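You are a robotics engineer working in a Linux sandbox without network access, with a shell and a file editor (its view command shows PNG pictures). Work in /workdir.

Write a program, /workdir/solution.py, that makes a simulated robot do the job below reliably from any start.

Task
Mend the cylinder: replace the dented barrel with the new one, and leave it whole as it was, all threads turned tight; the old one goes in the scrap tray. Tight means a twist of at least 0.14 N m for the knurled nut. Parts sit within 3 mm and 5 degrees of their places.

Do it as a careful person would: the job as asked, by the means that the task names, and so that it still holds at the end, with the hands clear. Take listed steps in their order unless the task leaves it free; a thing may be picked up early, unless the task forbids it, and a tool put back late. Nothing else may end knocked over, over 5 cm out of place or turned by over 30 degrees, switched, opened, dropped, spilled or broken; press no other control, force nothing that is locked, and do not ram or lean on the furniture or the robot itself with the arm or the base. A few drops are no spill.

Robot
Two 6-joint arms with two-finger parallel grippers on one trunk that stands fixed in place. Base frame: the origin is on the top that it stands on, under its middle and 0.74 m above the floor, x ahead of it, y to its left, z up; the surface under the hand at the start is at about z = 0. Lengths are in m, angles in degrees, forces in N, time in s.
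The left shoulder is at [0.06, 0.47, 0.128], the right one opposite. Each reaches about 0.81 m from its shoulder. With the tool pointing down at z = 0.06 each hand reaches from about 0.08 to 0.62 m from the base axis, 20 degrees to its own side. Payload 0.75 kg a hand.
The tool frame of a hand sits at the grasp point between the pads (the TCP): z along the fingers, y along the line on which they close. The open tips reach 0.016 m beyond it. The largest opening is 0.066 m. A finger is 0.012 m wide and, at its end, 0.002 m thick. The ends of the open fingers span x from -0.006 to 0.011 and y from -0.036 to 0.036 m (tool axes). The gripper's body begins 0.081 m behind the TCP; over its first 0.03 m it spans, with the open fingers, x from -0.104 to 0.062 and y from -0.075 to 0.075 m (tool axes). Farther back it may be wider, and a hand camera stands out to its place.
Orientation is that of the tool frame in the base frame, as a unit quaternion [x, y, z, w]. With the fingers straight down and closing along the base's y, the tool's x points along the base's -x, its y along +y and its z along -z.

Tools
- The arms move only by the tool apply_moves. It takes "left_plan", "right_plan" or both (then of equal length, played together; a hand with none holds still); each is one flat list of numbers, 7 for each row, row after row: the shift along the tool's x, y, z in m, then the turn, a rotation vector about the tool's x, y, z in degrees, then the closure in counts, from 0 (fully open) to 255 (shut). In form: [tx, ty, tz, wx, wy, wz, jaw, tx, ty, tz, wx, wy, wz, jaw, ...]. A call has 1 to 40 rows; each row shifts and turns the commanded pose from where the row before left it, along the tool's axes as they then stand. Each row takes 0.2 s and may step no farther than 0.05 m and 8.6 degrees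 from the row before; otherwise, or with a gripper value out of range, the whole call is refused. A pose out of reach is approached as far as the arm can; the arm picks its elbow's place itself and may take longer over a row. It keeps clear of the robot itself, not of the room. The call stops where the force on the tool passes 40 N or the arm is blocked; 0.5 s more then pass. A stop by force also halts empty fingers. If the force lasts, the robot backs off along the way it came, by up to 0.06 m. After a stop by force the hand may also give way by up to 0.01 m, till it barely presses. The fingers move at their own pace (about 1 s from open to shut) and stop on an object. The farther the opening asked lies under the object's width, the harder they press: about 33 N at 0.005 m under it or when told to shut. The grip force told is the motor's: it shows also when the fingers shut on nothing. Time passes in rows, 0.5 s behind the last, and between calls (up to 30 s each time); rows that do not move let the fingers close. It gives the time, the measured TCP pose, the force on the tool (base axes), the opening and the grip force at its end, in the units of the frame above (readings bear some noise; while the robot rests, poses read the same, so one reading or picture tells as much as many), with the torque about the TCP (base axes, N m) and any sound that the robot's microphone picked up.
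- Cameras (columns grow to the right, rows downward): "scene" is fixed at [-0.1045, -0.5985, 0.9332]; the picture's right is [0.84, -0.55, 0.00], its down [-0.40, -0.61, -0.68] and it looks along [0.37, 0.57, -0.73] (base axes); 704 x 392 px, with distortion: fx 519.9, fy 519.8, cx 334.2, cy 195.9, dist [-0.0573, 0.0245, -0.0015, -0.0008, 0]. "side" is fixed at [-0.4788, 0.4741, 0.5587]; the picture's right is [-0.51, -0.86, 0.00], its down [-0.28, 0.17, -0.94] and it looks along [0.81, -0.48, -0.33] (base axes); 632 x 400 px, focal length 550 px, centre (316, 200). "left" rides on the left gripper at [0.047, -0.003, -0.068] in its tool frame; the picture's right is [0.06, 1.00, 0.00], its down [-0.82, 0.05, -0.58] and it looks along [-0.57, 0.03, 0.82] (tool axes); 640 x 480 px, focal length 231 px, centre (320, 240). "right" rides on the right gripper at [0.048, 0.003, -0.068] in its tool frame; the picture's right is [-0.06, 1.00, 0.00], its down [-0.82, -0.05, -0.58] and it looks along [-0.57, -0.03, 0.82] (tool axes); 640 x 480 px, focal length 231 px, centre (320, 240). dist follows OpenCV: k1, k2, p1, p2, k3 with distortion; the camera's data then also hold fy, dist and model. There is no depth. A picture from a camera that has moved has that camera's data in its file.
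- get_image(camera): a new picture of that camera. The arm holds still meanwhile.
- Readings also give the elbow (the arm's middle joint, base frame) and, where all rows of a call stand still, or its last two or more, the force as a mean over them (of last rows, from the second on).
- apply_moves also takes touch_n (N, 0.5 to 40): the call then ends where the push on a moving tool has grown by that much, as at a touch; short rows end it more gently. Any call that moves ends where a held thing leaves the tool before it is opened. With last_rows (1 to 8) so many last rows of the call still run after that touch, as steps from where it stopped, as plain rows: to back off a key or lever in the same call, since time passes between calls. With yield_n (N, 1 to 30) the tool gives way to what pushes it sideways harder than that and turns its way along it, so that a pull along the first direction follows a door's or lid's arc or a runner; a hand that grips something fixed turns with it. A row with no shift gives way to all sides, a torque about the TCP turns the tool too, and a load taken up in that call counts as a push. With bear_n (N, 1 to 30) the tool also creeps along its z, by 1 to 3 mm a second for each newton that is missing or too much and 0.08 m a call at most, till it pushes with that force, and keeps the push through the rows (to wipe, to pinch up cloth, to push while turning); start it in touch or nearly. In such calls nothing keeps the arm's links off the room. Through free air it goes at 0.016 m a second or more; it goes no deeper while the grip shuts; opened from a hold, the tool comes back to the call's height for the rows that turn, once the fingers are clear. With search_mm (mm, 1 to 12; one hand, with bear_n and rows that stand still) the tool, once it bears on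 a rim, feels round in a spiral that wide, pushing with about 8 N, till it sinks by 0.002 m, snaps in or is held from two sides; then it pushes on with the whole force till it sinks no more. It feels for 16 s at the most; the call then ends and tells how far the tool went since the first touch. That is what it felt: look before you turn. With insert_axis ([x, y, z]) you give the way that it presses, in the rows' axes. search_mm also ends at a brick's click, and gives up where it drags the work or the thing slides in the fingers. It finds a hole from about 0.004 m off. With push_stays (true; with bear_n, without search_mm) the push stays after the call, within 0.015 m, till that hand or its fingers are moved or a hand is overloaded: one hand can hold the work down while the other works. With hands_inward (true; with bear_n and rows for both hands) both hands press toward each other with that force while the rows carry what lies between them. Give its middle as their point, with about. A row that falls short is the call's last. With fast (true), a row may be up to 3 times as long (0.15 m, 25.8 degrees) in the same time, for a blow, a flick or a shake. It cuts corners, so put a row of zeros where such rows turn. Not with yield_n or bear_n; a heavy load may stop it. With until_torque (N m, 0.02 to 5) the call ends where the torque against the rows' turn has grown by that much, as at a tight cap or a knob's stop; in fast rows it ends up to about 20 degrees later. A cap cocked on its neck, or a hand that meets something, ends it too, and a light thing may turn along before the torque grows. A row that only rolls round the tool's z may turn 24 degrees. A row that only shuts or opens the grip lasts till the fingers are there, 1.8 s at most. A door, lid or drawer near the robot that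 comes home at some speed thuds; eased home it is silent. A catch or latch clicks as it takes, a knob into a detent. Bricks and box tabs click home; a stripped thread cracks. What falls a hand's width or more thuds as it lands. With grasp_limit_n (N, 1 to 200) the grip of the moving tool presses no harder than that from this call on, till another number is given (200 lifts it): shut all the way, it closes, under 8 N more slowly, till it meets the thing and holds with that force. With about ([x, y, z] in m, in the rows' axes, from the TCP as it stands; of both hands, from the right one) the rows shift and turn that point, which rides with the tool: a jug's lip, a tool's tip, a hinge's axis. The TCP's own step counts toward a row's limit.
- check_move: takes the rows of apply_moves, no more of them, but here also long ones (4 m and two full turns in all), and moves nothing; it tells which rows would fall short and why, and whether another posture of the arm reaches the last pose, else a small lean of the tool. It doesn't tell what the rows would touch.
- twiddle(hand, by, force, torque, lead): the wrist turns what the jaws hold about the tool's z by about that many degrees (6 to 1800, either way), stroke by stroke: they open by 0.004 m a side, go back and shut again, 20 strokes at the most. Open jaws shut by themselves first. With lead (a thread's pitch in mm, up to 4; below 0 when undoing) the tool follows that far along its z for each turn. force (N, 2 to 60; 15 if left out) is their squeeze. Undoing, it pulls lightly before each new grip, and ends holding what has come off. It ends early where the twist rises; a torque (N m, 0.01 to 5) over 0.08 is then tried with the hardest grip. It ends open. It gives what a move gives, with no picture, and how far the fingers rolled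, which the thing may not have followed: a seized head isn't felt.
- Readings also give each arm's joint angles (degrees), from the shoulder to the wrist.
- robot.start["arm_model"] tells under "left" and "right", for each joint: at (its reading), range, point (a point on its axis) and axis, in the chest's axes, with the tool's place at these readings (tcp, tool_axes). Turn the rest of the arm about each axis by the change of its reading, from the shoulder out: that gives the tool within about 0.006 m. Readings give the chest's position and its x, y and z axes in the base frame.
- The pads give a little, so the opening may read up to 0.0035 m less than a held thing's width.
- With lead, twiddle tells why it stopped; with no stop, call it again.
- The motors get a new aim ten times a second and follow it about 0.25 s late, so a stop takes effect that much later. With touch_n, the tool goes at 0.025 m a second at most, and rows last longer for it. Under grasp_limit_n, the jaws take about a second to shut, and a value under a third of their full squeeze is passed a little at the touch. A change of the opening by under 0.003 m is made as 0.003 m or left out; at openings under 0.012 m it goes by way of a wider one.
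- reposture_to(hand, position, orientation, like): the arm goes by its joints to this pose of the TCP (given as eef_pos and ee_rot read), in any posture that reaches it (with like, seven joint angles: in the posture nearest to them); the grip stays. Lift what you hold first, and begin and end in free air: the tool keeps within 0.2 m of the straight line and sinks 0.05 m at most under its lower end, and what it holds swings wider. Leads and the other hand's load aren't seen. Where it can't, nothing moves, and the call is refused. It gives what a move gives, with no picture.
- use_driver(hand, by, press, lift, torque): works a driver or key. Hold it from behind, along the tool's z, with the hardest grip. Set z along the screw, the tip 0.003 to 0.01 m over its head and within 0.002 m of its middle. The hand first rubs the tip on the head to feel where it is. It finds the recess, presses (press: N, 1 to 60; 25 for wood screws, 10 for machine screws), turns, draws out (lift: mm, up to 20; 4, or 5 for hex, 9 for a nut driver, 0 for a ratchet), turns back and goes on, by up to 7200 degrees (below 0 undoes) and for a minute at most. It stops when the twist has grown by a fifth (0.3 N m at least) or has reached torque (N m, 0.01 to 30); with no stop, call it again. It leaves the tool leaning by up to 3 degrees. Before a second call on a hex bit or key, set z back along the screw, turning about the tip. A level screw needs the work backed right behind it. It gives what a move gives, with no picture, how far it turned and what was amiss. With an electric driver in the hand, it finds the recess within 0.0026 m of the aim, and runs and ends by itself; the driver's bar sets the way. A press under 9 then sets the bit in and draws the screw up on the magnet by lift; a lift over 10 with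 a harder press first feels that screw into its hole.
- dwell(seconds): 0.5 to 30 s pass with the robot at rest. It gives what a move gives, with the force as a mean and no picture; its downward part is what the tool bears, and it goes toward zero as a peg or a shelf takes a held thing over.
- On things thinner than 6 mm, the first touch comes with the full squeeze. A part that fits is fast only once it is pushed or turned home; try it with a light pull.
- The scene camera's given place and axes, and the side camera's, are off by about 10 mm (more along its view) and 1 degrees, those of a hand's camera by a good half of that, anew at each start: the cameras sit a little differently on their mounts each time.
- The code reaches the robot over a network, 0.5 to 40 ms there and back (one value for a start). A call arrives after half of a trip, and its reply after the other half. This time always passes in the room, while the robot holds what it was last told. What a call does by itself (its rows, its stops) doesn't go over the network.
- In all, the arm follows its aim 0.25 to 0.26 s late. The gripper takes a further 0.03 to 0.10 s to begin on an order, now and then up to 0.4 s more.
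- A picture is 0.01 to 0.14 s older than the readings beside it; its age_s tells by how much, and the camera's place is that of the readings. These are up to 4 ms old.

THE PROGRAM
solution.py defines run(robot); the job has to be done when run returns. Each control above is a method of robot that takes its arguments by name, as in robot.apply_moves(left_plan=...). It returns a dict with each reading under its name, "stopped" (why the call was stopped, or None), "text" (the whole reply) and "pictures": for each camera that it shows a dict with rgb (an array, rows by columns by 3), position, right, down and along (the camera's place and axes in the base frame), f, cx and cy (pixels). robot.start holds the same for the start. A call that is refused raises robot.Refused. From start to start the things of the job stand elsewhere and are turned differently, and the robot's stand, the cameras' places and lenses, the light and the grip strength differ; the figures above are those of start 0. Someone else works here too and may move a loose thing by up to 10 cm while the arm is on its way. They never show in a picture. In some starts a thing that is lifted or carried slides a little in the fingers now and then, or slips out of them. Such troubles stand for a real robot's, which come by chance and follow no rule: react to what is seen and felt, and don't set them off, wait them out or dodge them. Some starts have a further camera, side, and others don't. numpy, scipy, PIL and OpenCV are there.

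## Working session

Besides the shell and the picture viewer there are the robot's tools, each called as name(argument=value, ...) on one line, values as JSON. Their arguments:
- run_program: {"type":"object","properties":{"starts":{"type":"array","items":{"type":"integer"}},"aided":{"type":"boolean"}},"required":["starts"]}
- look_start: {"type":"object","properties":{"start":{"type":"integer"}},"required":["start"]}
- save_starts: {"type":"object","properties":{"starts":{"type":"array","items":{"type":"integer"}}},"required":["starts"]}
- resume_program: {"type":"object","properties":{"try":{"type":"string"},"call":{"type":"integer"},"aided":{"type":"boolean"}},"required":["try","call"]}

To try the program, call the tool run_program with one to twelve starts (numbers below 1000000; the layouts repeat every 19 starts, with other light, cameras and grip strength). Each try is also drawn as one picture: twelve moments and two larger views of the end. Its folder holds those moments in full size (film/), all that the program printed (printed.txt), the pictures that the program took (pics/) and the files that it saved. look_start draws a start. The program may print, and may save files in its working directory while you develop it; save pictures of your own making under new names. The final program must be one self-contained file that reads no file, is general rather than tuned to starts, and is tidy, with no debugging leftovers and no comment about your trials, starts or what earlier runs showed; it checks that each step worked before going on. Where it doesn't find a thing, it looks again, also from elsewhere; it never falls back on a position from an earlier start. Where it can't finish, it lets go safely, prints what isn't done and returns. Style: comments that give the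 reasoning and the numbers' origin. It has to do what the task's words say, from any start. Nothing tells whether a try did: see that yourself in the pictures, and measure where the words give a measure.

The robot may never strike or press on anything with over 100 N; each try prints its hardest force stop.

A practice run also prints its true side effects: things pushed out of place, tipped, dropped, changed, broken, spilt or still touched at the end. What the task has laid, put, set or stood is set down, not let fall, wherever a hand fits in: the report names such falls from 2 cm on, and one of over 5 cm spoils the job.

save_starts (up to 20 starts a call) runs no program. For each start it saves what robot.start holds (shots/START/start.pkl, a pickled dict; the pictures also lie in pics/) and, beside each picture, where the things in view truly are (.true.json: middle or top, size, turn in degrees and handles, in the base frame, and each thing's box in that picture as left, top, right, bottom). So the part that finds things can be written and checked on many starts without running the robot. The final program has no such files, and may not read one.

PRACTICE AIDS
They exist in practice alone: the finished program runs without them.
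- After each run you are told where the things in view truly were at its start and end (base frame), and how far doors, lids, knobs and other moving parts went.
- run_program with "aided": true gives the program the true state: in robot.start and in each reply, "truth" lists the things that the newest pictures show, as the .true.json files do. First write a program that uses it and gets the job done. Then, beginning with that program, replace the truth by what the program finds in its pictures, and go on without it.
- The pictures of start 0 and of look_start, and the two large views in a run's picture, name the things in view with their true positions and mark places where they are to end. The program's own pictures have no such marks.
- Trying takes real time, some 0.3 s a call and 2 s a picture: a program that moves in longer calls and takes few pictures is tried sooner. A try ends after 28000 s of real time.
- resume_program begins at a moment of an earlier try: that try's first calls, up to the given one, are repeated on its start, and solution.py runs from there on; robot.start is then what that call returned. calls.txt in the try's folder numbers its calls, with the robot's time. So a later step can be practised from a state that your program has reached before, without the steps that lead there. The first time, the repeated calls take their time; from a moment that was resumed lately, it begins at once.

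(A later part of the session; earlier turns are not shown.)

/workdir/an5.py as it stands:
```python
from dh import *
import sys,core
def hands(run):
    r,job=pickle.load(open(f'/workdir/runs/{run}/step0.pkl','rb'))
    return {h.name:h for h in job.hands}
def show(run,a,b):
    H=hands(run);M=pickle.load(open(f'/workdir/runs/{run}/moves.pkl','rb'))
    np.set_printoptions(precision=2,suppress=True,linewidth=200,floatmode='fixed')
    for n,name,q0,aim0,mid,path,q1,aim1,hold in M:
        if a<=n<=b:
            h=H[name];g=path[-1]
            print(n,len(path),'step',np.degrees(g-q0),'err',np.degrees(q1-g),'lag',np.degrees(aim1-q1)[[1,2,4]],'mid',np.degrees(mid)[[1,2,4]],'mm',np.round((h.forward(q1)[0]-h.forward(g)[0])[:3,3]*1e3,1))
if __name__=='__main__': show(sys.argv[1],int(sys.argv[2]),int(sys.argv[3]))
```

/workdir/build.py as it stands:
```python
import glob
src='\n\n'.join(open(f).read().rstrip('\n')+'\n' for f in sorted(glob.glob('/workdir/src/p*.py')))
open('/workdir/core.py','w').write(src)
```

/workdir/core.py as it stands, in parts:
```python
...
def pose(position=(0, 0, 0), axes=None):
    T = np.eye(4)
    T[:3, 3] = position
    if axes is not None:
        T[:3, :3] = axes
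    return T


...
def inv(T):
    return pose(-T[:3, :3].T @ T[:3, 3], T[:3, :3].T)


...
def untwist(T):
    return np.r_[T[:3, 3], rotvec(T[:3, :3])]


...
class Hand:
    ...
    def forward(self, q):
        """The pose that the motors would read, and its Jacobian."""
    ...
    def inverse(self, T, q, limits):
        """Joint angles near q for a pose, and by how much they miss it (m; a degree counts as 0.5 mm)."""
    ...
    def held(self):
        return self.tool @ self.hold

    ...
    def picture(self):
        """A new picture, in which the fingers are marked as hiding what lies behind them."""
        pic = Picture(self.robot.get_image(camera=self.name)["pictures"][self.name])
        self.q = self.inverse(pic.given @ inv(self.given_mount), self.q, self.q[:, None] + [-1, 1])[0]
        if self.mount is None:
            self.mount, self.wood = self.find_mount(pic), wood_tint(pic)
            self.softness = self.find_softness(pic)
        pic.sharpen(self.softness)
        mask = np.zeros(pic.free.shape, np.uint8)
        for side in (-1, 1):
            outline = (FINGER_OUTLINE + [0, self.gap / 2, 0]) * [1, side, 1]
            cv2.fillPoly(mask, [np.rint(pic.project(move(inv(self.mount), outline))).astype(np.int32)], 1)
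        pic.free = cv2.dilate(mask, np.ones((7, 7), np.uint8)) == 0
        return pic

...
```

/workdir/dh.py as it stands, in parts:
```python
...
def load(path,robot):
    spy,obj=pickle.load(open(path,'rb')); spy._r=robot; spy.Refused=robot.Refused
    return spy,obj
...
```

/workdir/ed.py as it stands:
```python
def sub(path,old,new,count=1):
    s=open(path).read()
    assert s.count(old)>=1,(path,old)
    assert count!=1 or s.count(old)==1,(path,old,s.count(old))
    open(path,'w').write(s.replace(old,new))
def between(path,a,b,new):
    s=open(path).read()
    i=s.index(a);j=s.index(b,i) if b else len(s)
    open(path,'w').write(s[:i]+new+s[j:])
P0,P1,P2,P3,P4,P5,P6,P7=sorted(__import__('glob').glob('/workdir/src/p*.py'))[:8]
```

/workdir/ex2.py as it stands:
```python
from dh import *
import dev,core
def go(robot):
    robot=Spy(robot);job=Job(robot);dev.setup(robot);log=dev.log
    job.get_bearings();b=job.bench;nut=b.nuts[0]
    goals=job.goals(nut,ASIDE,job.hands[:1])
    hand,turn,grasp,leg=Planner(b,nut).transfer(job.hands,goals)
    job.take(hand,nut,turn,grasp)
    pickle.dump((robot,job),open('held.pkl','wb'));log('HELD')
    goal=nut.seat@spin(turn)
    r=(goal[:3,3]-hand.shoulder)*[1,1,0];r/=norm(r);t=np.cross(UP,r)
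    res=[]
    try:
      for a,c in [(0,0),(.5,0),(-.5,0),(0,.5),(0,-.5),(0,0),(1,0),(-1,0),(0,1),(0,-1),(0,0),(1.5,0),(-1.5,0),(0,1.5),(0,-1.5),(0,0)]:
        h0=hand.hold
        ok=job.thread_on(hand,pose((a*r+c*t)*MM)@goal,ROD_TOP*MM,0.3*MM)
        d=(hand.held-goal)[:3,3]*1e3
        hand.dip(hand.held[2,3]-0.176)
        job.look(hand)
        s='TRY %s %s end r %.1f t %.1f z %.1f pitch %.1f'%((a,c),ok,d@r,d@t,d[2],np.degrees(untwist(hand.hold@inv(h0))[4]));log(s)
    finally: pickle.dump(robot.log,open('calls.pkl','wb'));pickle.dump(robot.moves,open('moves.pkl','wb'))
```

run_program(starts=[0,2,1], aided=true)

```text
start 0: the program ran to its end; ended at 428 s after 429 calls; force stops 0; side effects: cyl nut3 is still touched; picture: runs/022_start0/film.png
truly, at the start (base frame, m): new barrel middle [0.325, 0.144, 0.035], turned -49.0 degrees; end cover middle [0.235, 0.075, 0.149], turned -90.0 degrees; knurled nut middle [0.212, 0.098, 0.17], turned -90.0 degrees; knurled nut middle [0.258, 0.098, 0.17], turned -90.0 degrees; knurled nut middle [0.212, 0.052, 0.17], turned -90.0 degrees; knurled nut middle [0.258, 0.052, 0.17], turned -90.0 degrees; dented barrel middle [0.235, 0.075, 0.105], turned -90.0 degrees; scrap tray top [0.319, -0.163, 0.004], turned -79.0 degrees; leaflet middle [0.512, 0.198, 0.133], turned -83.0 degrees; blue parts tray middle [0.255, 0.395, 0.008], turned -90.0 degrees; scrap tray middle [0.319, -0.163, 0.018], turned -79.0 degrees
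truly, at the end (base frame, m): new barrel middle [0.325, 0.144, 0.035], turned -49.0 degrees; end cover middle [0.235, 0.075, 0.149], turned -90.0 degrees; knurled nut middle [0.212, 0.098, 0.17], turned -90.0 degrees; knurled nut middle [0.258, 0.098, 0.17], turned -90.0 degrees; knurled nut middle [0.212, 0.054, 0.187], turned 95.0 degrees; knurled nut middle [0.258, 0.052, 0.17], turned -90.0 degrees; dented barrel middle [0.235, 0.075, 0.105], turned -90.0 degrees; scrap tray top [0.319, -0.163, 0.004], turned -79.0 degrees; scrap tray middle [0.319, -0.163, 0.018], turned -79.0 degrees; leaflet middle [0.512, 0.198, 0.133], turned -83.0 degrees; blue parts tray middle [0.255, 0.395, 0.008], turned -90.0 degrees

start 2: the program ran to its end; ended at 530 s after 548 calls; force stops 0; side effects: cyl nut3 is still touched; picture: runs/022_start2/film.png
truly, at the start (base frame, m): new barrel middle [0.234, 0.165, 0.035], turned 92.0 degrees; end cover middle [0.235, 0.025, 0.149], turned -90.0 degrees; knurled nut middle [0.212, 0.048, 0.17], turned -90.0 degrees; knurled nut middle [0.258, 0.048, 0.17], turned -90.0 degrees; knurled nut middle [0.212, 0.002, 0.17], turned -90.0 degrees; knurled nut middle [0.258, 0.002, 0.17], turned -90.0 degrees; dented barrel middle [0.235, 0.025, 0.105], turned -90.0 degrees; scrap tray top [0.236, -0.212, 0.004], turned -100.0 degrees; scrap tray middle [0.236, -0.212, 0.018], turned -100.0 degrees; leaflet middle [0.577, 0.093, 0.133], turned -74.0 degrees; blue parts tray middle [0.255, 0.345, 0.008], turned -90.0 degrees
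truly, at the end (base frame, m): new barrel middle [0.234, 0.165, 0.035], turned 92.0 degrees; end cover middle [0.235, 0.025, 0.149], turned -90.0 degrees; knurled nut middle [0.212, 0.048, 0.17], turned -90.0 degrees; knurled nut middle [0.258, 0.048, 0.17], turned -90.0 degrees; knurled nut middle [0.212, 0.003, 0.182], turned 90.0 degrees; knurled nut middle [0.258, 0.002, 0.17], turned -90.0 degrees; dented barrel middle [0.235, 0.025, 0.105], turned -90.0 degrees; scrap tray top [0.236, -0.212, 0.004], turned -100.0 degrees; scrap tray middle [0.236, -0.212, 0.018], turned -100.0 degrees; leaflet middle [0.577, 0.093, 0.133], turned -74.0 degrees; blue parts tray middle [0.255, 0.345, 0.008], turned -90.0 degrees

start 1: the program ran to its end; ended at 457 s after 463 calls; force stops 0; side effects: cyl nut3 is still touched; picture: runs/022_start1/film.png
truly, at the start (base frame, m): new barrel middle [0.35, 0.018, 0.035], turned 38.0 degrees; end cover middle [0.235, 0.125, 0.149], turned -90.0 degrees; knurled nut middle [0.212, 0.148, 0.17], turned -90.0 degrees; knurled nut middle [0.258, 0.148, 0.17], turned -90.0 degrees; knurled nut middle [0.212, 0.102, 0.17], turned -90.0 degrees; knurled nut middle [0.258, 0.102, 0.17], turned -90.0 degrees; dented barrel middle [0.235, 0.125, 0.105], turned -90.0 degrees; scrap tray top [0.182, -0.144, 0.004], turned -91.0 degrees; leaflet middle [0.578, 0.113, 0.133], turned -74.0 degrees; blue parts tray middle [0.255, 0.445, 0.008], turned -90.0 degrees
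truly, at the end (base frame, m): new barrel middle [0.35, 0.018, 0.035], turned 38.0 degrees; end cover middle [0.235, 0.125, 0.149], turned -90.0 degrees; knurled nut middle [0.212, 0.148, 0.17], turned -90.0 degrees; knurled nut middle [0.258, 0.148, 0.17], turned -90.0 degrees; knurled nut middle [0.211, 0.103, 0.187], turned 94.0 degrees; knurled nut middle [0.258, 0.102, 0.17], turned -90.0 degrees; dented barrel middle [0.235, 0.125, 0.105], turned -90.0 degrees; scrap tray top [0.182, -0.144, 0.004], turned -91.0 degrees; scrap tray middle [0.182, -0.144, 0.018], turned -91.0 degrees; leaflet middle [0.578, 0.113, 0.133], turned -74.0 degrees; blue parts tray middle [0.255, 0.445, 0.008], turned -90.0 degrees
```

```bash
cd /workdir; for s in 0 1 2; do echo == $s; grep "TRY\|threaded" runs/022_start$s/log.txt | cut -d' ' -f3- | awk '/threaded/{n=$3} /TRY/{print n, $0}'; done; awk '/HELD/,0' runs/022_start0/log.txt | head -40 | cut -c1-110
```

```text
== 0
14 TRY (0, 0) True end r -0.5 t 0.3 z 5.9 pitch -1.3
48 TRY (0.5, 0) False end r 0.4 t 0.1 z 9.6 pitch -0.1
3 TRY (-0.5, 0) True end r -1.0 t 0.4 z 6.0 pitch -0.4
13 TRY (0, 0.5) True end r -0.5 t 0.5 z 5.6 pitch -0.9
24 TRY (0, -0.5) True end r 0.0 t 0.1 z 7.1 pitch 0.8
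22 TRY (0, 0) False end r 1.3 t -0.1 z 10.1 pitch 1.1
13 TRY (1, 0) False end r 1.9 t 0.2 z 9.9 pitch 2.2
17 TRY (-1, 0) True end r -0.8 t 0.4 z 5.8 pitch 0.3
20 TRY (0, 1) True end r -0.4 t 0.1 z 5.6 pitch -0.6
13 TRY (0, -1) True end r -0.8 t 0.2 z 5.6 pitch -0.7
5 TRY (0, 0) True end r -0.6 t 0.5 z 5.9 pitch -0.5
37 TRY (1.5, 0) False end r 1.9 t 0.7 z 10.2 pitch 2.6
20 TRY (-1.5, 0) True end r -0.7 t 0.3 z 6.1 pitch 0.4
9 TRY (0, 1.5) False end r 1.7 t 1.6 z 9.8 pitch 1.4
33 TRY (0, -1.5) False end r -0.7 t -1.6 z 10.3 pitch 0.0
29 TRY (0, 0) True end r -0.4 t 0.3 z 7.0 pitch 1.2
== 1
18 TRY (0, 0) True end r 0.6 t -0.3 z 5.5 pitch -1.2
10 TRY (0.5, 0) True end r 0.6 t -0.2 z 5.6 pitch -1.2
19 TRY (-0.5, 0) True end r 0.5 t -0.3 z 6.0 pitch -0.2
23 TRY (0, 0.5) True end r 0.7 t 0.3 z 5.7 pitch -0.6
6 TRY (0, -0.5) True end r 1.0 t 0.1 z 5.5 pitch -0.5
23 TRY (0, 0) False end r -0.7 t -0.0 z 9.5 pitch -1.2
17 TRY (1, 0) True end r 0.8 t -0.0 z 5.7 pitch -2.1
32 TRY (-1, 0) True end r 0.6 t -0.1 z 5.6 pitch -1.2
19 TRY (0, 1) False end r -0.5 t 0.9 z 9.7 pitch -0.1
40 TRY (0, -1) True end r 0.8 t 0.0 z 5.4 pitch -1.0
29 TRY (0, 0) True end r 0.6 t 0.2 z 5.4 pitch -0.3
31 TRY (1.5, 0) True end r 0.9 t 0.2 z 6.0 pitch -0.3
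20 TRY (-1.5, 0) True end r 0.4 t 0.1 z 4.7 pitch -0.6
21 TRY (0, 1.5) False end r -0.0 t 1.1 z 9.5 pitch -0.3
39 TRY (0, -1.5) True end r 0.7 t -0.1 z 5.5 pitch -0.8
22 TRY (0, 0) True end r 0.8 t 0.1 z 5.2 pitch -0.1
== 2
21 TRY (0, 0) True end r -0.7 t 0.5 z 6.6 pitch -1.0
10 TRY (0.5, 0) False end r 0.6 t 0.5 z 8.3 pitch -1.5
30 TRY (-0.5, 0) True end r -0.4 t 0.1 z 6.1 pitch -0.6
9 TRY (0, 0.5) True end r -0.1 t 0.3 z 6.1 pitch -0.8
27 TRY (0, -0.5) True end r -0.4 t 0.2 z 6.2 pitch -0.8
28 TRY (0, 0) True end r -0.1 t 0.5 z 5.7 pitch -0.4
36 TRY (1, 0) False end r 2.3 t -0.5 z 10.2 pitch 0.1
22 TRY (-1, 0) True end r -0.5 t 0.1 z 7.5 pitch -0.2
17 TRY (0, 1) True end r 0.3 t 0.6 z 6.6 pitch -0.3
42 TRY (0, -1) True end r -0.1 t 0.4 z 5.9 pitch -0.8
28 TRY (0, 0) True end r -0.2 t 0.5 z 5.9 pitch -1.6
23 TRY (1.5, 0) False end r 1.3 t 0.1 z 10.0 pitch 0.0
47 TRY (-1.5, 0) False end r -1.9 t -0.3 z 10.1 pitch -0.0
51 TRY (0, 1.5) True end r 0.1 t 0.5 z 6.0 pitch -0.7
35 TRY (0, -1.5) False end r 0.4 t -2.0 z 9.9 pitch 0.0
22 TRY (0, 0) True end r 0.2 t 0.3 z 6.0 pitch -0.5
77 t163 HELD
79 t165   felt 0.3 2 off [ 0.7 -0.2  0.3]
80 t165    hold 0.95 [0.0 -0.0 -0.1|-0.0 -0.6 -0.0] 0.0203
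80 t165    locate left True 0.90 [-0.0 0.0 -0.0|-0.0 0.0 0.0]
85 t169    hold 0.94 [0.1 -0.0 -0.1|0.0 0.1 -0.0] 0.0203
85 t169    locate left True 0.90 [-0.2 0.1 -0.1|-0.0 -0.0 0.0]
90 t173    hold 0.95 [-0.0 -0.0 0.0|0.0 0.0 -0.0] 0.0203
90 t173    locate left True 0.90 [0.0 0.0 0.1|-0.0 0.0 0.0]
91 t174    dip 8.5 from 174.0 [ 0.2  0.4 -8.1]
91 t174   threaded True 14 [-0.5 0.3 5.9|-0.1 1.0 0.1]
92 t175    dip -10.1 from 165.9 [-0.2  0.7  7.5]
93 t175    hold 0.87 [0.4 0.0 0.0|-0.1 -0.9 -0.0] 0.0203
93 t175    locate left True 0.89 [-0.0 0.1 -0.1|0.0 0.0 -0.0]
93 t175 TRY (0, 0) True end r -0.5 t 0.3 z 5.9 pitch -1.3
94 t176   felt 0.0 1 off [0.2 0.3 0.6]
95 t176    hold 0.89 [-0.1 0.0 0.1|-0.1 -0.3 -0.0] 0.0203
95 t176    locate left True 0.90 [0.2 -0.5 0.2|0.0 -0.0 -0.0]
106 t186    settle True 11 [0.1 0.0 -0.4|0.0 -0.0 0.2]
107 t186    hold 0.87 [-0.0 0.0 0.0|-0.1 0.1 -0.0] 0.0203
107 t186    locate left True 0.91 [-0.2 -0.0 0.1|-0.0 0.0 0.0]
119 t197    settle False 12 [-0.2 0.5 -0.2|0.2 -0.1 -0.2]
120 t197    hold 0.88 [0.1 -0.0 -0.1|-0.1 0.1 -0.0] 0.0203
120 t197    locate left True 0.91 [0.3 0.2 -0.1|-0.0 -0.0 0.0]
126 t202    settle True 6 [0.1 -0.2 -0.5|0.1 -0.0 -0.2]
127 t202    hold 0.87 [-0.1 0.0 0.1|-0.1 -0.0 -0.0] 0.0203
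127 t202    locate left True 0.91 [0.0 0.0 -0.3|0.0 0.0 -0.0]
139 t214    settle False 12 [0.4 -0.4 0.3|-0.2 -0.1 -0.0]
140 t214    dip 8.3 from 173.8 [ 0.5 -0.6 -4. ]
141 t215    dip 5.8 from 169.8 [ 0.1  0.1 -0.2]
141 t215   threaded False 48 [-0.1 0.1 9.6|0.3 -0.2 0.1]
142 t216    dip -6.4 from 169.6 [0.1 1.3 8.2]
143 t216    hold 0.82 [0.0 0.0 -0.0|-0.1 0.0 -0.0] 0.0203
143 t216    locate left True 0.91 [0.2 -0.0 0.0|-0.0 0.0 0.1]
143 t216 TRY (0.5, 0) False end r 0.4 t 0.1 z 9.6 pitch -0.1
144 t217   felt 1.4 1 off [-0.4  1.3  1.4]
145 t217    hold 0.84 [0.0 -0.0 -0.0|-0.1 -0.0 -0.0] 0.0203
145 t217    locate left True 0.89 [-0.1 0.0 -0.1|0.0 -0.0 -0.0]
146 t218    dip 9.8 from 175.3 [ 0.4  0.3 -9.3]
146 t218   threaded True 3 [-0.5 0.4 6.0|0.0 1.0 0.0]
147 t219    dip -10.0 from 166.0 [-0.2  1.2  7.6]
```

```bash
cd /workdir; sed -i 's/step0.pkl/%s.pkl/; s/f.\/workdir\/runs\/{run}\/%s.pkl./(glob.glob(f"\/workdir\/runs\/{run}\/step*.pkl")+glob.glob(f"\/workdir\/runs\/{run}\/held.pkl"))[0]/; s/^import sys,core/import sys,core,glob/' an5.py; python3 an5.py 022_start0 94 146 | cut -c1-175; sed -i 's/021_\*/022_*/' an6.py; python3 an6.py | grep "joint\|still"
```

```text
94 1 step [ 0.06  0.77 -1.28 -0.07  1.10  0.07] err [ 0.04 -0.21  0.21 -0.18 -0.22  0.02] lag [-0.12 -1.15  0.66] mid [-1.38 -0.52  0.18] mm [0.20 0.30 0.60]
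96 1 step [0.00 0.00 0.00 0.00 0.25 0.00] err [ 0.09 -0.15  0.19 -0.07  0.03  0.13] lag [-0.85 -0.87  0.49] mid [-1.31 -0.59  0.25] mm [-0.70  0.70  0.20]
97 1 step [-0.05  0.00  0.00  0.00 -0.25  0.00] err [ 0.04  0.00 -0.04  0.09  0.22 -0.00] lag [-1.17 -0.63 -0.25] mid [-1.31 -0.59  0.24] mm [-0.80  0.40  0.20]
98 1 step [-0.09  0.00  0.00  0.00 -0.18  0.00] err [ 0.08  0.00 -0.02 -0.00  0.17 -0.00] lag [-1.27 -0.59 -0.28] mid [-1.31 -0.59  0.16] mm [-0.80  0.30  0.10]
99 1 step [-0.15  0.00  0.17  0.14 -0.33 -0.14] err [ 0.10 -0.02  0.29 -0.09 -0.44  0.14] lag [-1.28 -0.46  0.28] mid [-1.31 -0.59  0.10] mm [-0.30 -0.60 -1.40]
100 1 step [-0.10  0.00 -0.26  0.09  0.41 -0.14] err [ 0.10  0.03  0.01 -0.10  0.16  0.13] lag [-1.32 -1.12  0.37] mid [-1.31 -0.69  0.26] mm [-0.60  0.40 -0.20]
101 1 step [-0.05  0.00  0.00  0.00 -0.16  0.00] err [ 0.03 -0.03 -0.12  0.07 -0.23 -0.00] lag [-1.28 -0.70  0.17] mid [-1.31 -0.70  0.20] mm [-0.00 -1.30  0.80]
102 1 step [-0.06  0.00  0.00  0.00  0.35  0.00] err [-0.02  0.01 -0.04  0.00  0.28 -0.10] lag [-1.31 -0.66  0.28] mid [-1.31 -0.70  0.28] mm [-0.20  0.80  0.20]
103 1 step [ 0.01  0.00  0.00  0.00 -0.23  0.00] err [-0.04 -0.04 -0.02 -0.03 -0.00 -0.01] lag [-1.27 -0.66 -0.08] mid [-1.31 -0.70  0.19] mm [0.40 0.10 0.50]
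104 1 step [ 0.03  0.00  0.23  0.06 -0.22 -0.01] err [-0.05 -0.02 -0.21  0.04  0.03  0.01] lag [-1.27 -0.06 -0.11] mid [-1.31 -0.70  0.19] mm [ 0.40 -0.50  1.30]
105 1 step [ 0.05  0.00  0.25 -0.04 -0.06 -0.01] err [-0.03  0.01 -0.23  0.01  0.09  0.02] lag [-1.30  0.03 -0.18] mid [-1.31 -0.62  0.18] mm [ 0.40 -0.40  1.10]
106 1 step [ 0.03  0.00  0.22 -0.01 -0.08 -0.02] err [-0.01 -0.02 -0.04  0.03  0.05 -0.20] lag [-1.29 -0.08 -0.17] mid [-1.31 -0.54  0.15] mm [-0.00  0.10  0.40]
108 1 step [0.00 0.00 0.00 0.00 0.12 0.00] err [ 0.05 -0.11  0.18 -0.03 -0.05  0.02] lag [-1.23 -0.58  0.45] mid [-1.31 -0.53  0.13] mm [-0.40  0.40 -0.10]
109 1 step [-0.03  0.00  0.00  0.00 -0.15  0.00] err [ 0.02 -0.03 -0.01  0.00  0.16  0.02] lag [-1.26 -0.53 -0.28] mid [-1.31 -0.53  0.15] mm [-0.30  0.50  0.30]
110 1 step [-0.02  0.00  0.00  0.00 -0.16  0.00] err [-0.12  0.04 -0.05  0.14  0.18 -0.11] lag [-1.33 -0.48 -0.36] mid [-1.31 -0.53  0.09] mm [ 0.30  0.60 -0.00]
111 1 step [ 0.05  0.00  0.00  0.00 -0.12  0.00] err [-0.06 -0.01 -0.03 -0.00  0.13 -0.00] lag [-1.30 -0.49 -0.37] mid [-1.31 -0.53  0.03] mm [0.30 0.50 0.30]
112 1 step [ 0.06  0.00  0.00  0.00 -0.10  0.00] err [-0.04 -0.02 -0.02 -0.01  0.06  0.01] lag [-1.29 -0.50 -0.34] mid [-1.31 -0.53 -0.02] mm [0.20 0.20 0.30]
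113 1 step [ 0.09  0.00  0.19 -0.11 -0.23  0.32] err [-0.01 -0.04  0.06  0.12 -0.21 -0.22] lag [-1.26 -0.17 -0.09] mid [-1.31 -0.53 -0.03] mm [-0.20 -0.60 -0.00]
114 1 step [-0.05  0.00  0.00  0.00  0.14  0.00] err [ 0.06  0.02  0.14 -0.01 -0.18 -0.02] lag [-1.31 -0.57  0.49] mid [-1.31 -0.55  0.04] mm [-0.40 -0.30 -0.90]
115 1 step [-0.06  0.00  0.00  0.00  0.05  0.00] err [ 0.06 -0.01  0.01 -0.00 -0.04 -0.00] lag [-1.30 -0.56  0.42] mid [-1.31 -0.55  0.10] mm [-0.40 -0.30 -0.00]
116 1 step [-0.06  0.00  0.00  0.00  0.03  0.00] err [ 0.04 -0.04  0.11  0.03 -0.04  0.02] lag [-1.27 -0.66  0.43] mid [-1.31 -0.55  0.12] mm [-0.50  0.10 -0.30]
117 1 step [ 0.01  0.00 -0.21 -0.13  0.14  0.22] err [-0.03  0.00  0.05  0.12  0.25 -0.13] lag [-1.30 -1.02  0.15] mid [-1.31 -0.55  0.13] mm [-0.50  0.90 -0.20]
118 1 step [-0.03  0.00  0.00  0.00 -0.30  0.00] err [-0.09 -0.01 -0.05  0.00 -0.18  0.12] lag [-1.30 -0.64 -0.05] mid [-1.31 -0.57  0.04] mm [ 0.90 -0.50  0.30]
119 1 step [0.08 0.00 0.00 0.00 0.23 0.00] err [-0.10 -0.03  0.03  0.09 -0.10  0.02] lag [-1.28 -0.62  0.48] mid [-1.31 -0.57  0.11] mm [ 0.50 -0.00  0.00]
121 1 step [0.07 0.00 0.00 0.00 0.17 0.00] err [-0.04 -0.16  0.29 -0.08 -0.25  0.05] lag [-1.19 -0.78  0.67] mid [-1.31 -0.57  0.14] mm [ 0.40  0.50 -0.20]
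122 1 step [ 0.08  0.00  0.00  0.00 -0.06  0.00] err [ 0.04 -0.03 -0.01  0.01  0.03  0.07] lag [-1.24 -0.62 -0.04] mid [-1.31 -0.57  0.25] mm [-0.40 -0.00  0.30]
123 1 step [-0.05  0.00  0.00  0.00 -0.03  0.00] err [ 0.05  0.02 -0.06  0.00  0.06  0.00] lag [-1.30 -0.52 -0.08] mid [-1.31 -0.57  0.24] mm [-0.40 -0.20  0.20]
124 1 step [-0.05  0.00  0.00  0.00  0.01  0.00] err [ 0.05 -0.00 -0.01 -0.00 -0.01  0.18] lag [-1.30 -0.54  0.15] mid [-1.31 -0.57  0.22] mm [-0.30 -0.20  0.10]
125 1 step [-0.04  0.00  0.00  0.00  0.02  0.00] err [ 0.04 -0.02  0.11 -0.00 -0.10 -0.00] lag [-1.28 -0.67  0.59] mid [-1.31 -0.57  0.22] mm [-0.30 -0.00 -0.40]
126 1 step [-0.04  0.00  0.00  0.00 -0.02  0.00] err [ 0.03 -0.01  0.00 -0.00  0.03 -0.00] lag [-1.29 -0.60  0.31] mid [-1.31 -0.57  0.26] mm [-0.30  0.00  0.10]
128 1 step [-0.01  0.00  0.00  0.00  0.12  0.00] err [-0.02 -0.14  0.17  0.02  0.10  0.11] lag [-1.21 -0.68  0.43] mid [-1.31 -0.57  0.26] mm [-0.30  1.10  0.20]
129 1 step [ 0.01  0.00  0.00  0.00 -0.29  0.00] err [-0.03 -0.07  0.00  0.05 -0.35 -0.04] lag [-1.21 -0.61  0.30] mid [-1.31 -0.57  0.23] mm [ 0.40 -1.00  0.40]
130 1 step [ 0.06  0.00  0.22 -0.11  0.11 -0.33] err [-0.06  0.02  0.33 -0.00  0.11  0.03] lag [-1.30 -0.47  0.50] mid [-1.31 -0.57  0.35] mm [-0.10  1.60 -1.80]
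131 1 step [ 0.06  0.00 -0.36 -0.00 -0.07 -0.03] err [-0.06 -0.02 -0.37 -0.03  0.16  0.02] lag [-1.29 -0.73 -0.12] mid [-1.31 -0.68  0.31] mm [ 0.80 -0.50  2.10]
132 1 step [ 0.06  0.00  0.40  0.03 -0.19 -0.02] err [-0.05 -0.02  0.23  0.03 -0.08  0.03] lag [-1.28 -0.36  0.06] mid [-1.31 -0.55  0.25] mm [ 0.00  0.60 -1.00]
133 1 step [ 0.05  0.00 -0.21 -0.03  0.05 -0.04] err [-0.00 -0.01 -0.08  0.05  0.36  0.05] lag [-1.29 -0.97  0.19] mid [-1.31 -0.63  0.28] mm [-0.50  0.90  0.60]
134 1 step [-0.02  0.00  0.00  0.00 -0.27  0.00] err [-0.00  0.04 -0.05 -0.02 -0.16 -0.01] lag [-1.34 -0.67  0.05] mid [-1.31 -0.60  0.16] mm [ 0.30 -0.70 -0.10]
135 1 step [0.01 0.00 0.00 0.00 0.22 0.00] err [ 0.02 -0.03  0.02 -0.11  0.20  0.01] lag [-1.29 -0.64  0.28] mid [-1.31 -0.60  0.21] mm [-0.10  0.80  0.20]
136 1 step [ 0.03  0.00  0.00  0.00 -0.23  0.00] err [-0.03 -0.02 -0.00  0.00 -0.28  0.00] lag [-1.28 -0.61  0.16] mid [-1.31 -0.60  0.14] mm [ 0.60 -0.80  0.20]
137 1 step [0.03 0.00 0.00 0.00 0.28 0.00] err [ 0.09 -0.00 -0.02 -0.08  0.15  0.10] lag [-1.30 -0.58  0.36] mid [-1.31 -0.60  0.24] mm [-0.50  0.30  0.20]
138 1 step [-0.13  0.00  0.17  0.15 -0.30 -0.16] err [ 0.13 -0.01  0.06 -0.15  0.08  0.16] lag [-1.29 -0.24 -0.16] mid [-1.31 -0.60  0.19] mm [-0.60  0.30 -0.20]
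139 1 step [-0.05  0.00  0.00  0.00 -0.14  0.00] err [ 0.06 -0.03  0.07 -0.03  0.02  0.00] lag [-1.27 -0.58 -0.13] mid [-1.31 -0.62  0.16] mm [-0.40  0.20 -0.10]
140 1 step [0.00 1.07 0.00 0.00 0.00 0.00] err [-0.02 -0.54 -0.03 -0.04 -0.06 -0.00] lag [ 0.28 -0.58  0.13] mid [-1.31 -0.62  0.15] mm [0.20 0.30 4.30]
141 1 step [0.00 0.74 0.00 0.00 0.00 0.00] err [ 0.01 -0.73  0.02 -0.05 -0.01  0.00] lag [ 0.79 -0.63  0.15] mid [-0.99 -0.62  0.15] mm [-0.10  0.70  5.60]
142 1 step [ 0.00 -0.83  0.00  0.00  0.00  0.00] err [-0.02 -0.28  0.10 -0.10 -0.02 -0.02] lag [-2.07 -0.72  0.17] mid [-1.31 -0.62  0.15] mm [0.30 0.70 1.70]
144 1 step [-0.12  0.88 -0.58  0.37  0.89 -0.10] err [-0.05 -0.55  0.57  0.09 -0.36 -0.07] lag [ 0.39 -1.61  0.78] mid [-1.21 -0.62  0.15] mm [-0.40  1.30  1.30]
146 1 step [0.00 1.27 0.00 0.00 0.00 0.00] err [ 0.00 -0.16  0.13 -0.15  0.12  0.04] lag [ 0.34 -1.27  0.34] mid [-0.88 -1.03  0.37] mm [0.10 1.10 0.70]
joint 0
   still, others<0.3 127 err*sgn(lead) mean 0.009 sd 0.032  mad 0.016
   still, others .3-2 193 err*sgn(lead) mean 0.006 sd 0.038  mad 0.018
joint 1
   still, others<0.3 571 err*sgn(lead) mean 0.020 sd 0.067  mad 0.016
   still, others .3-2 275 err*sgn(lead) mean 0.014 sd 0.063  mad 0.020
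joint 2
   still, others<0.3 472 err*sgn(lead) mean 0.048 sd 0.151  mad 0.037
   still, others .3-2 192 err*sgn(lead) mean -0.005 sd 0.227  mad 0.054
joint 3
   still, others<0.3 480 err*sgn(lead) mean 0.012 sd 0.058  mad 0.019
   still, others .3-2 241 err*sgn(lead) mean 0.014 sd 0.073  mad 0.038
joint 4
   still, others<0.3 43 err*sgn(lead) mean 0.035 sd 0.119  mad 0.025
   still, others .3-2 119 err*sgn(lead) mean -0.015 sd 0.227  mad 0.114
joint 5
   still, others<0.3 483 err*sgn(lead) mean 0.005 sd 0.078  mad 0.021
   still, others .3-2 224 err*sgn(lead) mean 0.005 sd 0.074  mad 0.026
```

```bash
cd /workdir; cat > an7.py <<'E'
from dh import *
import glob
np.set_printoptions(precision=2,suppress=True,linewidth=200,floatmode='fixed')
for run in ('022_start0','022_start1','022_start2'):
    r,job=pickle.load(open(f'runs/{run}/held.pkl','rb'));h=job.hands[0]
    L=pickle.load(open(f'runs/{run}/calls.pkl','rb'))
    if run.endswith('0'): print([x[3].keys() for x in L if x[1]=='get_image'][0]); print([x[3]['text'] for x in L if x[1]=='get_image'][-1][:900])
    D=[]
    for n,k,a,rep in L[80:]:
        if k=='apply_moves':
            q=np.radians(np.array(rep[h.name+'_joint angles'])[h.live])
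            T=pose(rep[h.name+'_eef_pos'],Rotation.from_quat(rep[h.name+'_ee_rot']).as_matrix())
            d=untwist(inv(h.forward(q)[0])@T);D.append(np.r_[d[:3]*1e3,np.degrees(d[3:])])
    D=np.array(D);print(run,'eef vs FK(q) in tool axes',D.mean(0),D.std(0))
    st=r.start
    T=pose(st[h.name+'_eef_pos'],Rotation.from_quat(st[h.name+'_ee_rot']).as_matrix())
    d=untwist(inv(h.rest_pose)@T);print('  start eef vs rest pose',np.r_[d[:3]*1e3,np.degrees(d[3:])])
    print(st['arm_model'][h.name]); print({k:v for k,v in st['pictures'][h.name].items() if k!='rgb'})
E
python3 an7.py
```

```text
dict_keys(['stopped', 'text', 'taken', 'truth'])
taken
022_start0 eef vs FK(q) in tool axes [-0.03 -0.04 -0.03  0.01  0.01 -0.01] [0.18 0.28 0.29 0.06 0.07 0.06]
  start eef vs rest pose [-0.10 -0.20 -0.00  0.07 -0.07  0.01]
{'at': [48.91, -0.68, 0.0, 70.74, -0.01, 110.48, 48.87], 'range': [[-175.0, 175.0], [-104.0, 70.0], [0.0, 0.0], [2.0, 178.0], [-175.0, 175.0], [-105.0, 126.0], [-175.0, 175.0]], 'point': [[0.06, 0.47, -0.048], [0.06, 0.47, 0.0], [0.06, 0.47, 0.0], [0.0968, 0.4278, 0.3007], [0.2204, 0.2861, 0.369], [0.2821, 0.2153, 0.4031], [0.2815, 0.216, 0.2983]], 'axis': [[0.0, 0.0, -1.0], [0.7536, 0.6573, 0.0], [0.0, 0.0, 0.0], [0.7536, 0.6573, 0.0], [-0.6179, 0.7084, -0.3411], [0.7536, 0.6574, 0.0002], [0.006, -0.0072, 1.0]], 'slides': [False, False, False, False, False, False, False], 'tcp': [0.281, 0.2167, 0.2033], 'tool_axes': [[-1.0, -0.0002, 0.0052], [-0.0002, 1.0, 0.0072], [-0.0052, 0.0072, -1.0]]}
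{'position': array([0.23, 0.21, 0.40]), 'right': array([-0.06,  1.00,  0.01]), 'down': array([0.82, 0.04, 0.57]), 'along': array([ 0.57,  0.04, -0.82]), 'f': 231.0, 'cx': 320.0, 'cy': 240.0, 'age_s': 0.043}
022_start1 eef vs FK(q) in tool axes [ 0.15  0.13  0.02 -0.00 -0.01 -0.01] [0.18 0.26 0.25 0.05 0.07 0.06]
  start eef vs rest pose [ 0.10  0.10 -0.20  0.10  0.05 -0.05]
{'at': [49.04, 0.54, 0.0, 69.37, 0.05, 110.72, 48.97], 'range': [[-175.0, 175.0], [-104.0, 70.0], [0.0, 0.0], [2.0, 178.0], [-175.0, 175.0], [-105.0, 126.0], [-175.0, 175.0]], 'point': [[0.06, 0.47, -0.048], [0.06, 0.47, 0.0], [0.06, 0.47, 0.0], [0.1009, 0.4229, 0.2995], [0.224, 0.281, 0.3682], [0.2856, 0.2101, 0.4025], [0.2848, 0.2109, 0.2978]], 'axis': [[0.0, 0.0, -1.0], [0.7552, 0.6555, 0.0], [0.0, 0.0, 0.0], [0.7552, 0.6555, 0.0], [-0.6156, 0.7092, -0.3435], [0.7554, 0.6553, -0.0009], [0.0079, -0.0078, 0.9999]], 'slides': [False, False, False, False, False, False, False], 'tcp': [0.2841, 0.2117, 0.2028], 'tool_axes': [[-1.0, 0.0008, 0.0071], [0.0008, 1.0, 0.0078], [-0.0071, 0.0078, -0.9999]]}
{'position': array([0.24, 0.21, 0.40]), 'right': array([-0.06,  1.00,  0.01]), 'down': array([0.82, 0.04, 0.57]), 'along': array([ 0.57,  0.04, -0.82]), 'f': 231.0, 'cx': 320.0, 'cy': 240.0, 'age_s': 0.071}
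022_start2 eef vs FK(q) in tool axes [ 0.21  0.05 -0.11  0.01  0.01 -0.03] [0.17 0.28 0.30 0.05 0.07 0.06]
  start eef vs rest pose [ 0.14  0.11 -0.10  0.01  0.03 -0.02]
{'at': [60.23, 23.35, 0.0, 36.61, 0.03, 120.73, 60.09], 'range': [[-175.0, 175.0], [-104.0, 70.0], [0.0, 0.0], [2.0, 178.0], [-175.0, 175.0], [-105.0, 126.0], [-175.0, 175.0]], 'point': [[0.06, 0.47, -0.048], [0.06, 0.47, 0.0], [0.06, 0.47, 0.0], [0.1462, 0.3193, 0.2519], [0.2321, 0.169, 0.352], [0.2751, 0.0939, 0.4021], [0.2744, 0.095, 0.2973]], 'axis': [[0.0, 0.0, -1.0], [0.8681, 0.4965, 0.0], [0.0, 0.0, 0.0], [0.8681, 0.4965, 0.0], [-0.4298, 0.7514, -0.5006], [0.8682, 0.4963, -0.0004], [0.0063, -0.0102, 0.9999]], 'slides': [False, False, False, False, False, False, False], 'tcp': [0.2739, 0.0959, 0.2023], 'tool_axes': [[-1.0, 0.0019, 0.0055], [0.002, 0.9999, 0.0102], [-0.0055, 0.0102, -0.9999]]}
{'position': array([0.23, 0.09, 0.40]), 'right': array([-0.06,  1.00,  0.01]), 'down': array([0.82, 0.04, 0.57]), 'along': array([ 0.57,  0.04, -0.82]), 'f': 231.0, 'cx': 320.0, 'cy': 240.0, 'age_s': 0.026}
```

```bash
cd /workdir; cat > an7.py <<'E'
from dh import *
import glob
np.set_printoptions(precision=2,suppress=True,linewidth=200,floatmode='fixed')
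for run in ('022_start0','022_start1','022_start2','021_start0','021_start3','021_start4','021_start15'):
    r,job=pickle.load(open((glob.glob(f'runs/{run}/held.pkl')+glob.glob(f'runs/{run}/step0.pkl'))[0],'rb'))
    L={x[0]:x for x in pickle.load(open(f'runs/{run}/calls.pkl','rb'))}
    M=pickle.load(open(f'runs/{run}/moves.pkl','rb'))
    for h in job.hands:
        D=[]
        for a,b in zip(M,M[1:]):
            if a[1]==b[1]==h.name and b[0]==a[0]+2 and L[a[0]+1][1]=='get_image':
                d=untwist(inv(h.forward(a[6])[0])@h.forward(b[2])[0]);D.append(np.r_[d[:3]*1e3,np.degrees(d[3:])])
        if len(D)>2: D=np.array(D);print(run,h.name,len(D),np.median(D,0),1.48*np.median(abs(D-np.median(D,0)),0), 'mount',untwist(h.given_mount)*[1e3,1e3,1e3,57.3,57.3,57.3])
np.set_printoptions(precision=6)
print({k:v for k,v in r.start['pictures']['left'].items() if k!='rgb'})
E
python3 an7.py
```

```text
022_start0 left 74 [-0.64 -0.15 -0.05  0.08  0.02  0.00] [0.18 0.13 0.12 0.03 0.02 0.03] mount [ 47.46  -3.29 -69.28 -28.08 -26.38  83.74]
022_start0 right 5 [-0.24  0.11 -0.09 -0.00 -0.05  0.01] [0.39 0.22 0.04 0.04 0.03 0.01] mount [ 48.74   3.06 -67.19 -26.88 -28.47  90.32]
022_start1 left 76 [ 0.66 -0.13 -0.08 -0.07 -0.08 -0.00] [0.11 0.14 0.17 0.03 0.03 0.03] mount [ 46.79  -2.09 -69.39 -28.01 -26.52  83.62]
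022_start1 right 5 [ 0.29  0.06 -0.01 -0.00  0.01 -0.01] [0.33 0.32 0.15 0.03 0.02 0.01] mount [ 46.29   2.58 -68.03 -26.82 -28.58  90.20]
022_start2 left 77 [-0.29 -0.38  0.10  0.05  0.04  0.00] [0.13 0.20 0.11 0.03 0.03 0.03] mount [ 47.21  -2.99 -69.48 -28.12 -26.37  83.58]
022_start2 right 5 [-0.58  0.10  0.16  0.05 -0.03  0.03] [0.31 0.32 0.16 0.01 0.05 0.02] mount [ 47.77   3.10 -68.26 -26.94 -28.42  90.17]
021_start0 left 125 [-0.54 -0.07 -0.05  0.08  0.01 -0.00] [0.29 0.13 0.13 0.04 0.03 0.03] mount [ 47.46  -3.29 -69.28 -28.08 -26.38  83.74]
021_start0 right 23 [-0.44  0.22 -0.04  0.04 -0.05  0.00] [0.44 0.18 0.17 0.06 0.04 0.04] mount [ 48.74   3.06 -67.19 -26.88 -28.47  90.32]
021_start3 left 89 [-0.32  0.28 -0.02 -0.02  0.04 -0.00] [0.21 0.22 0.19 0.03 0.04 0.03] mount [ 47.03  -3.32 -69.02 -28.12 -26.47  83.68]
021_start3 right 5 [-0.20  0.23  0.04  0.04 -0.01  0.02] [0.28 0.05 0.15 0.01 0.05 0.02] mount [ 47.58   2.69 -68.21 -26.92 -28.55  90.26]
021_start4 right 92 [-0.70  0.54  0.01  0.01 -0.07 -0.01] [0.33 0.22 0.16 0.02 0.04 0.04] mount [ 47.77   2.70 -68.20 -26.88 -28.45  90.26]
021_start4 left 20 [-0.75  0.23  0.44  0.08  0.01 -0.02] [0.29 0.18 0.15 0.04 0.03 0.03] mount [ 47.38  -3.31 -69.54 -28.10 -26.38  83.66]
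021_start15 left 76 [ 0.03 -0.19  0.09 -0.01  0.10 -0.01] [0.21 0.19 0.14 0.03 0.05 0.02] mount [ 47.21  -2.89 -69.14 -28.19 -26.47  83.64]
021_start15 right 5 [-0.05 -0.29 -0.03  0.06  0.04  0.01] [0.32 0.25 0.10 0.04 0.04 0.02] mount [ 47.28   3.42 -68.07 -26.98 -28.55  90.23]
{'position': array([0.248400, 0.293800, 0.400900]), 'right': array([-0.058100,  0.998300,  0.008200]), 'down': array([0.819500, 0.043000, 0.571500]), 'along': array([ 0.570200,  0.040000, -0.820600]), 'f': 231.0, 'cx': 320.0, 'cy': 240.0, 'age_s': 0.045}
```

```bash
cd /workdir; python3 - <<'E'
from ed import *
sub(P3,"        self.q = self.inverse(pic.given @ inv(self.given_mount), self.q, self.q[:, None] + [-1, 1])[0]\n","")
sub('ex2.py',"[(0,0),(.5,0),(-.5,0),(0,.5),(0,-.5),(0,0),(1,0),(-1,0),(0,1),(0,-1),(0,0),(1.5,0),(-1.5,0),(0,1.5),(0,-1.5),(0,0)]","[(0,0)]*14")
E
python3 build.py
```

```text
(no output)
```

run_program(starts=[0,4,1], aided=true)

```text
start 0: the program ran to its end; ended at 332 s after 303 calls; force stops 0; side effects: cyl nut3 is still touched; picture: runs/023_start0/film.png
truly, at the start (base frame, m): new barrel middle [0.325, 0.144, 0.035], turned -49.0 degrees; end cover middle [0.235, 0.075, 0.149], turned -90.0 degrees; knurled nut middle [0.212, 0.098, 0.17], turned -90.0 degrees; knurled nut middle [0.258, 0.098, 0.17], turned -90.0 degrees; knurled nut middle [0.212, 0.052, 0.17], turned -90.0 degrees; knurled nut middle [0.258, 0.052, 0.17], turned -90.0 degrees; dented barrel middle [0.235, 0.075, 0.105], turned -90.0 degrees; scrap tray top [0.319, -0.163, 0.004], turned -79.0 degrees; leaflet middle [0.512, 0.198, 0.133], turned -83.0 degrees; blue parts tray middle [0.255, 0.395, 0.008], turned -90.0 degrees; scrap tray middle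 [0.319, -0.163, 0.018], turned -79.0 degrees
truly, at the end (base frame, m): new barrel middle [0.325, 0.144, 0.035], turned -49.0 degrees; end cover middle [0.235, 0.075, 0.149], turned -90.0 degrees; knurled nut middle [0.212, 0.098, 0.17], turned -90.0 degrees; knurled nut middle [0.258, 0.098, 0.17], turned -90.0 degrees; knurled nut middle [0.211, 0.053, 0.186], turned 95.0 degrees; knurled nut middle [0.258, 0.052, 0.17], turned -90.0 degrees; dented barrel middle [0.235, 0.075, 0.105], turned -90.0 degrees; scrap tray top [0.319, -0.163, 0.004], turned -79.0 degrees; scrap tray middle [0.319, -0.163, 0.018], turned -79.0 degrees; leaflet middle [0.512, 0.198, 0.133], turned -83.0 degrees; blue parts tray middle [0.255, 0.395, 0.008], turned -90.0 degrees

start 4: the program ran to its end; ended at 305 s after 261 calls; force stops 0; side effects: cyl nut3 is still touched; picture: runs/023_start4/film.png
truly, at the start (base frame, m): new barrel middle [0.29, 0.124, 0.035], turned -133.0 degrees; end cover middle [0.185, -0.025, 0.149], turned -90.0 degrees; knurled nut middle [0.162, -0.002, 0.17], turned -90.0 degrees; knurled nut middle [0.208, -0.002, 0.17], turned -90.0 degrees; knurled nut middle [0.162, -0.048, 0.17], turned -90.0 degrees; knurled nut middle [0.208, -0.048, 0.17], turned -90.0 degrees; dented barrel middle [0.185, -0.025, 0.105], turned -90.0 degrees; scrap tray top [0.089, -0.203, 0.004], turned -96.0 degrees; leaflet middle [0.484, -0.139, 0.133], turned -88.0 degrees; scrap tray middle [0.089, -0.203, 0.018], turned -96.0 degrees; blue parts tray middle [0.205, 0.295, 0.008], turned -90.0 degrees
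truly, at the end (base frame, m): new barrel middle [0.29, 0.124, 0.035], turned -133.0 degrees; end cover middle [0.185, -0.025, 0.149], turned -90.0 degrees; knurled nut middle [0.162, -0.002, 0.17], turned -90.0 degrees; knurled nut middle [0.208, -0.002, 0.17], turned -90.0 degrees; knurled nut middle [0.162, -0.049, 0.187], turned 92.0 degrees; knurled nut middle [0.208, -0.048, 0.17], turned -90.0 degrees; dented barrel middle [0.185, -0.025, 0.105], turned -90.0 degrees; scrap tray top [0.089, -0.203, 0.004], turned -96.0 degrees; scrap tray middle [0.089, -0.203, 0.018], turned -96.0 degrees; leaflet middle [0.484, -0.139, 0.133], turned -88.0 degrees; blue parts tray middle [0.205, 0.295, 0.008], turned -90.0 degrees

start 1: the program ran to its end; ended at 286 s after 252 calls; force stops 0; side effects: cyl nut3 is still touched; picture: runs/023_start1/film.png
truly, at the start (base frame, m): new barrel middle [0.35, 0.018, 0.035], turned 38.0 degrees; end cover middle [0.235, 0.125, 0.149], turned -90.0 degrees; knurled nut middle [0.212, 0.148, 0.17], turned -90.0 degrees; knurled nut middle [0.258, 0.148, 0.17], turned -90.0 degrees; knurled nut middle [0.212, 0.102, 0.17], turned -90.0 degrees; knurled nut middle [0.258, 0.102, 0.17], turned -90.0 degrees; dented barrel middle [0.235, 0.125, 0.105], turned -90.0 degrees; scrap tray top [0.182, -0.144, 0.004], turned -91.0 degrees; leaflet middle [0.578, 0.113, 0.133], turned -74.0 degrees; blue parts tray middle [0.255, 0.445, 0.008], turned -90.0 degrees
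truly, at the end (base frame, m): new barrel middle [0.35, 0.018, 0.035], turned 38.0 degrees; end cover middle [0.235, 0.125, 0.149], turned -90.0 degrees; knurled nut middle [0.212, 0.148, 0.17], turned -90.0 degrees; knurled nut middle [0.258, 0.148, 0.17], turned -90.0 degrees; knurled nut middle [0.211, 0.104, 0.189], turned 88.0 degrees; knurled nut middle [0.258, 0.102, 0.17], turned -90.0 degrees; dented barrel middle [0.235, 0.125, 0.105], turned -90.0 degrees; scrap tray top [0.182, -0.144, 0.004], turned -91.0 degrees; scrap tray middle [0.182, -0.144, 0.018], turned -91.0 degrees; leaflet middle [0.578, 0.113, 0.133], turned -74.0 degrees; blue parts tray middle [0.255, 0.445, 0.008], turned -90.0 degrees
```

```bash
cd /workdir; for s in 0 1 4; do echo == $s; grep "TRY\|threaded" runs/023_start$s/log.txt | cut -d' ' -f3- | awk '/threaded/{n=$3} /TRY/{print n, $0}'; done
```

```text
== 0
12 TRY (0, 0) True end r 0.3 t -0.0 z 5.7 pitch -1.1
5 TRY (0, 0) True end r -0.2 t 0.2 z 5.8 pitch -0.8
33 TRY (0, 0) True end r 0.3 t 0.3 z 6.0 pitch -0.6
9 TRY (0, 0) True end r 0.1 t 0.2 z 5.5 pitch -1.0
34 TRY (0, 0) True end r 0.1 t 0.1 z 5.7 pitch -1.3
19 TRY (0, 0) True end r -0.0 t -0.1 z 5.8 pitch -0.6
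6 TRY (0, 0) True end r 0.2 t 0.3 z 5.9 pitch -1.3
22 TRY (0, 0) True end r 0.1 t 0.1 z 5.4 pitch -1.3
8 TRY (0, 0) True end r 0.3 t 0.1 z 5.4 pitch -1.4
23 TRY (0, 0) True end r -0.1 t 0.2 z 6.1 pitch -1.0
13 TRY (0, 0) True end r 0.5 t 0.1 z 5.4 pitch -1.5
8 TRY (0, 0) True end r 1.3 t 0.0 z 7.3 pitch 0.3
11 TRY (0, 0) True end r 0.0 t 0.3 z 6.6 pitch 0.4
9 TRY (0, 0) True end r 0.5 t -0.3 z 6.5 pitch -0.1
== 1
9 TRY (0, 0) True end r 0.1 t 0.2 z 5.9 pitch -0.2
5 TRY (0, 0) True end r 0.3 t -0.1 z 5.3 pitch -0.5
9 TRY (0, 0) True end r -0.2 t 0.1 z 5.8 pitch -0.8
8 TRY (0, 0) True end r 0.2 t 0.0 z 5.7 pitch -0.4
6 TRY (0, 0) True end r -0.0 t -0.3 z 5.9 pitch 0.0
15 TRY (0, 0) True end r 0.2 t -0.3 z 5.6 pitch -0.4
23 TRY (0, 0) True end r -0.2 t -0.3 z 5.7 pitch -0.7
8 TRY (0, 0) True end r 0.2 t -0.1 z 5.5 pitch -0.4
15 TRY (0, 0) True end r 0.1 t -0.0 z 5.7 pitch 0.2
9 TRY (0, 0) True end r -0.3 t -0.1 z 6.0 pitch 0.5
5 TRY (0, 0) True end r -0.2 t -0.2 z 5.8 pitch -0.4
11 TRY (0, 0) True end r 0.0 t -0.2 z 5.9 pitch -0.4
21 TRY (0, 0) True end r 0.1 t -0.1 z 5.5 pitch -0.5
12 TRY (0, 0) True end r -0.3 t -0.4 z 5.8 pitch -0.5
== 4
6 TRY (0, 0) True end r 0.1 t -0.2 z 5.9 pitch -0.7
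16 TRY (0, 0) True end r 0.5 t 0.0 z 6.8 pitch 0.5
6 TRY (0, 0) True end r -0.2 t -0.2 z 6.0 pitch -0.4
6 TRY (0, 0) True end r -0.0 t -0.1 z 5.5 pitch -0.1
41 TRY (0, 0) True end r 0.1 t -0.1 z 5.3 pitch -0.0
16 TRY (0, 0) True end r -0.1 t -0.5 z 5.5 pitch 0.1
4 TRY (0, 0) True end r -0.1 t -0.4 z 5.3 pitch -0.2
5 TRY (0, 0) True end r -0.2 t -0.2 z 5.8 pitch 0.5
27 TRY (0, 0) True end r 0.1 t -0.4 z 5.9 pitch -0.3
8 TRY (0, 0) True end r -0.3 t 0.1 z 6.4 pitch -0.0
8 TRY (0, 0) True end r 0.2 t -0.2 z 5.6 pitch -0.2
7 TRY (0, 0) True end r 0.2 t -0.6 z 5.3 pitch -0.0
13 TRY (0, 0) True end r -0.2 t -0.1 z 5.3 pitch 0.4
7 TRY (0, 0) True end r -0.2 t 0.4 z 5.9 pitch 0.6
```

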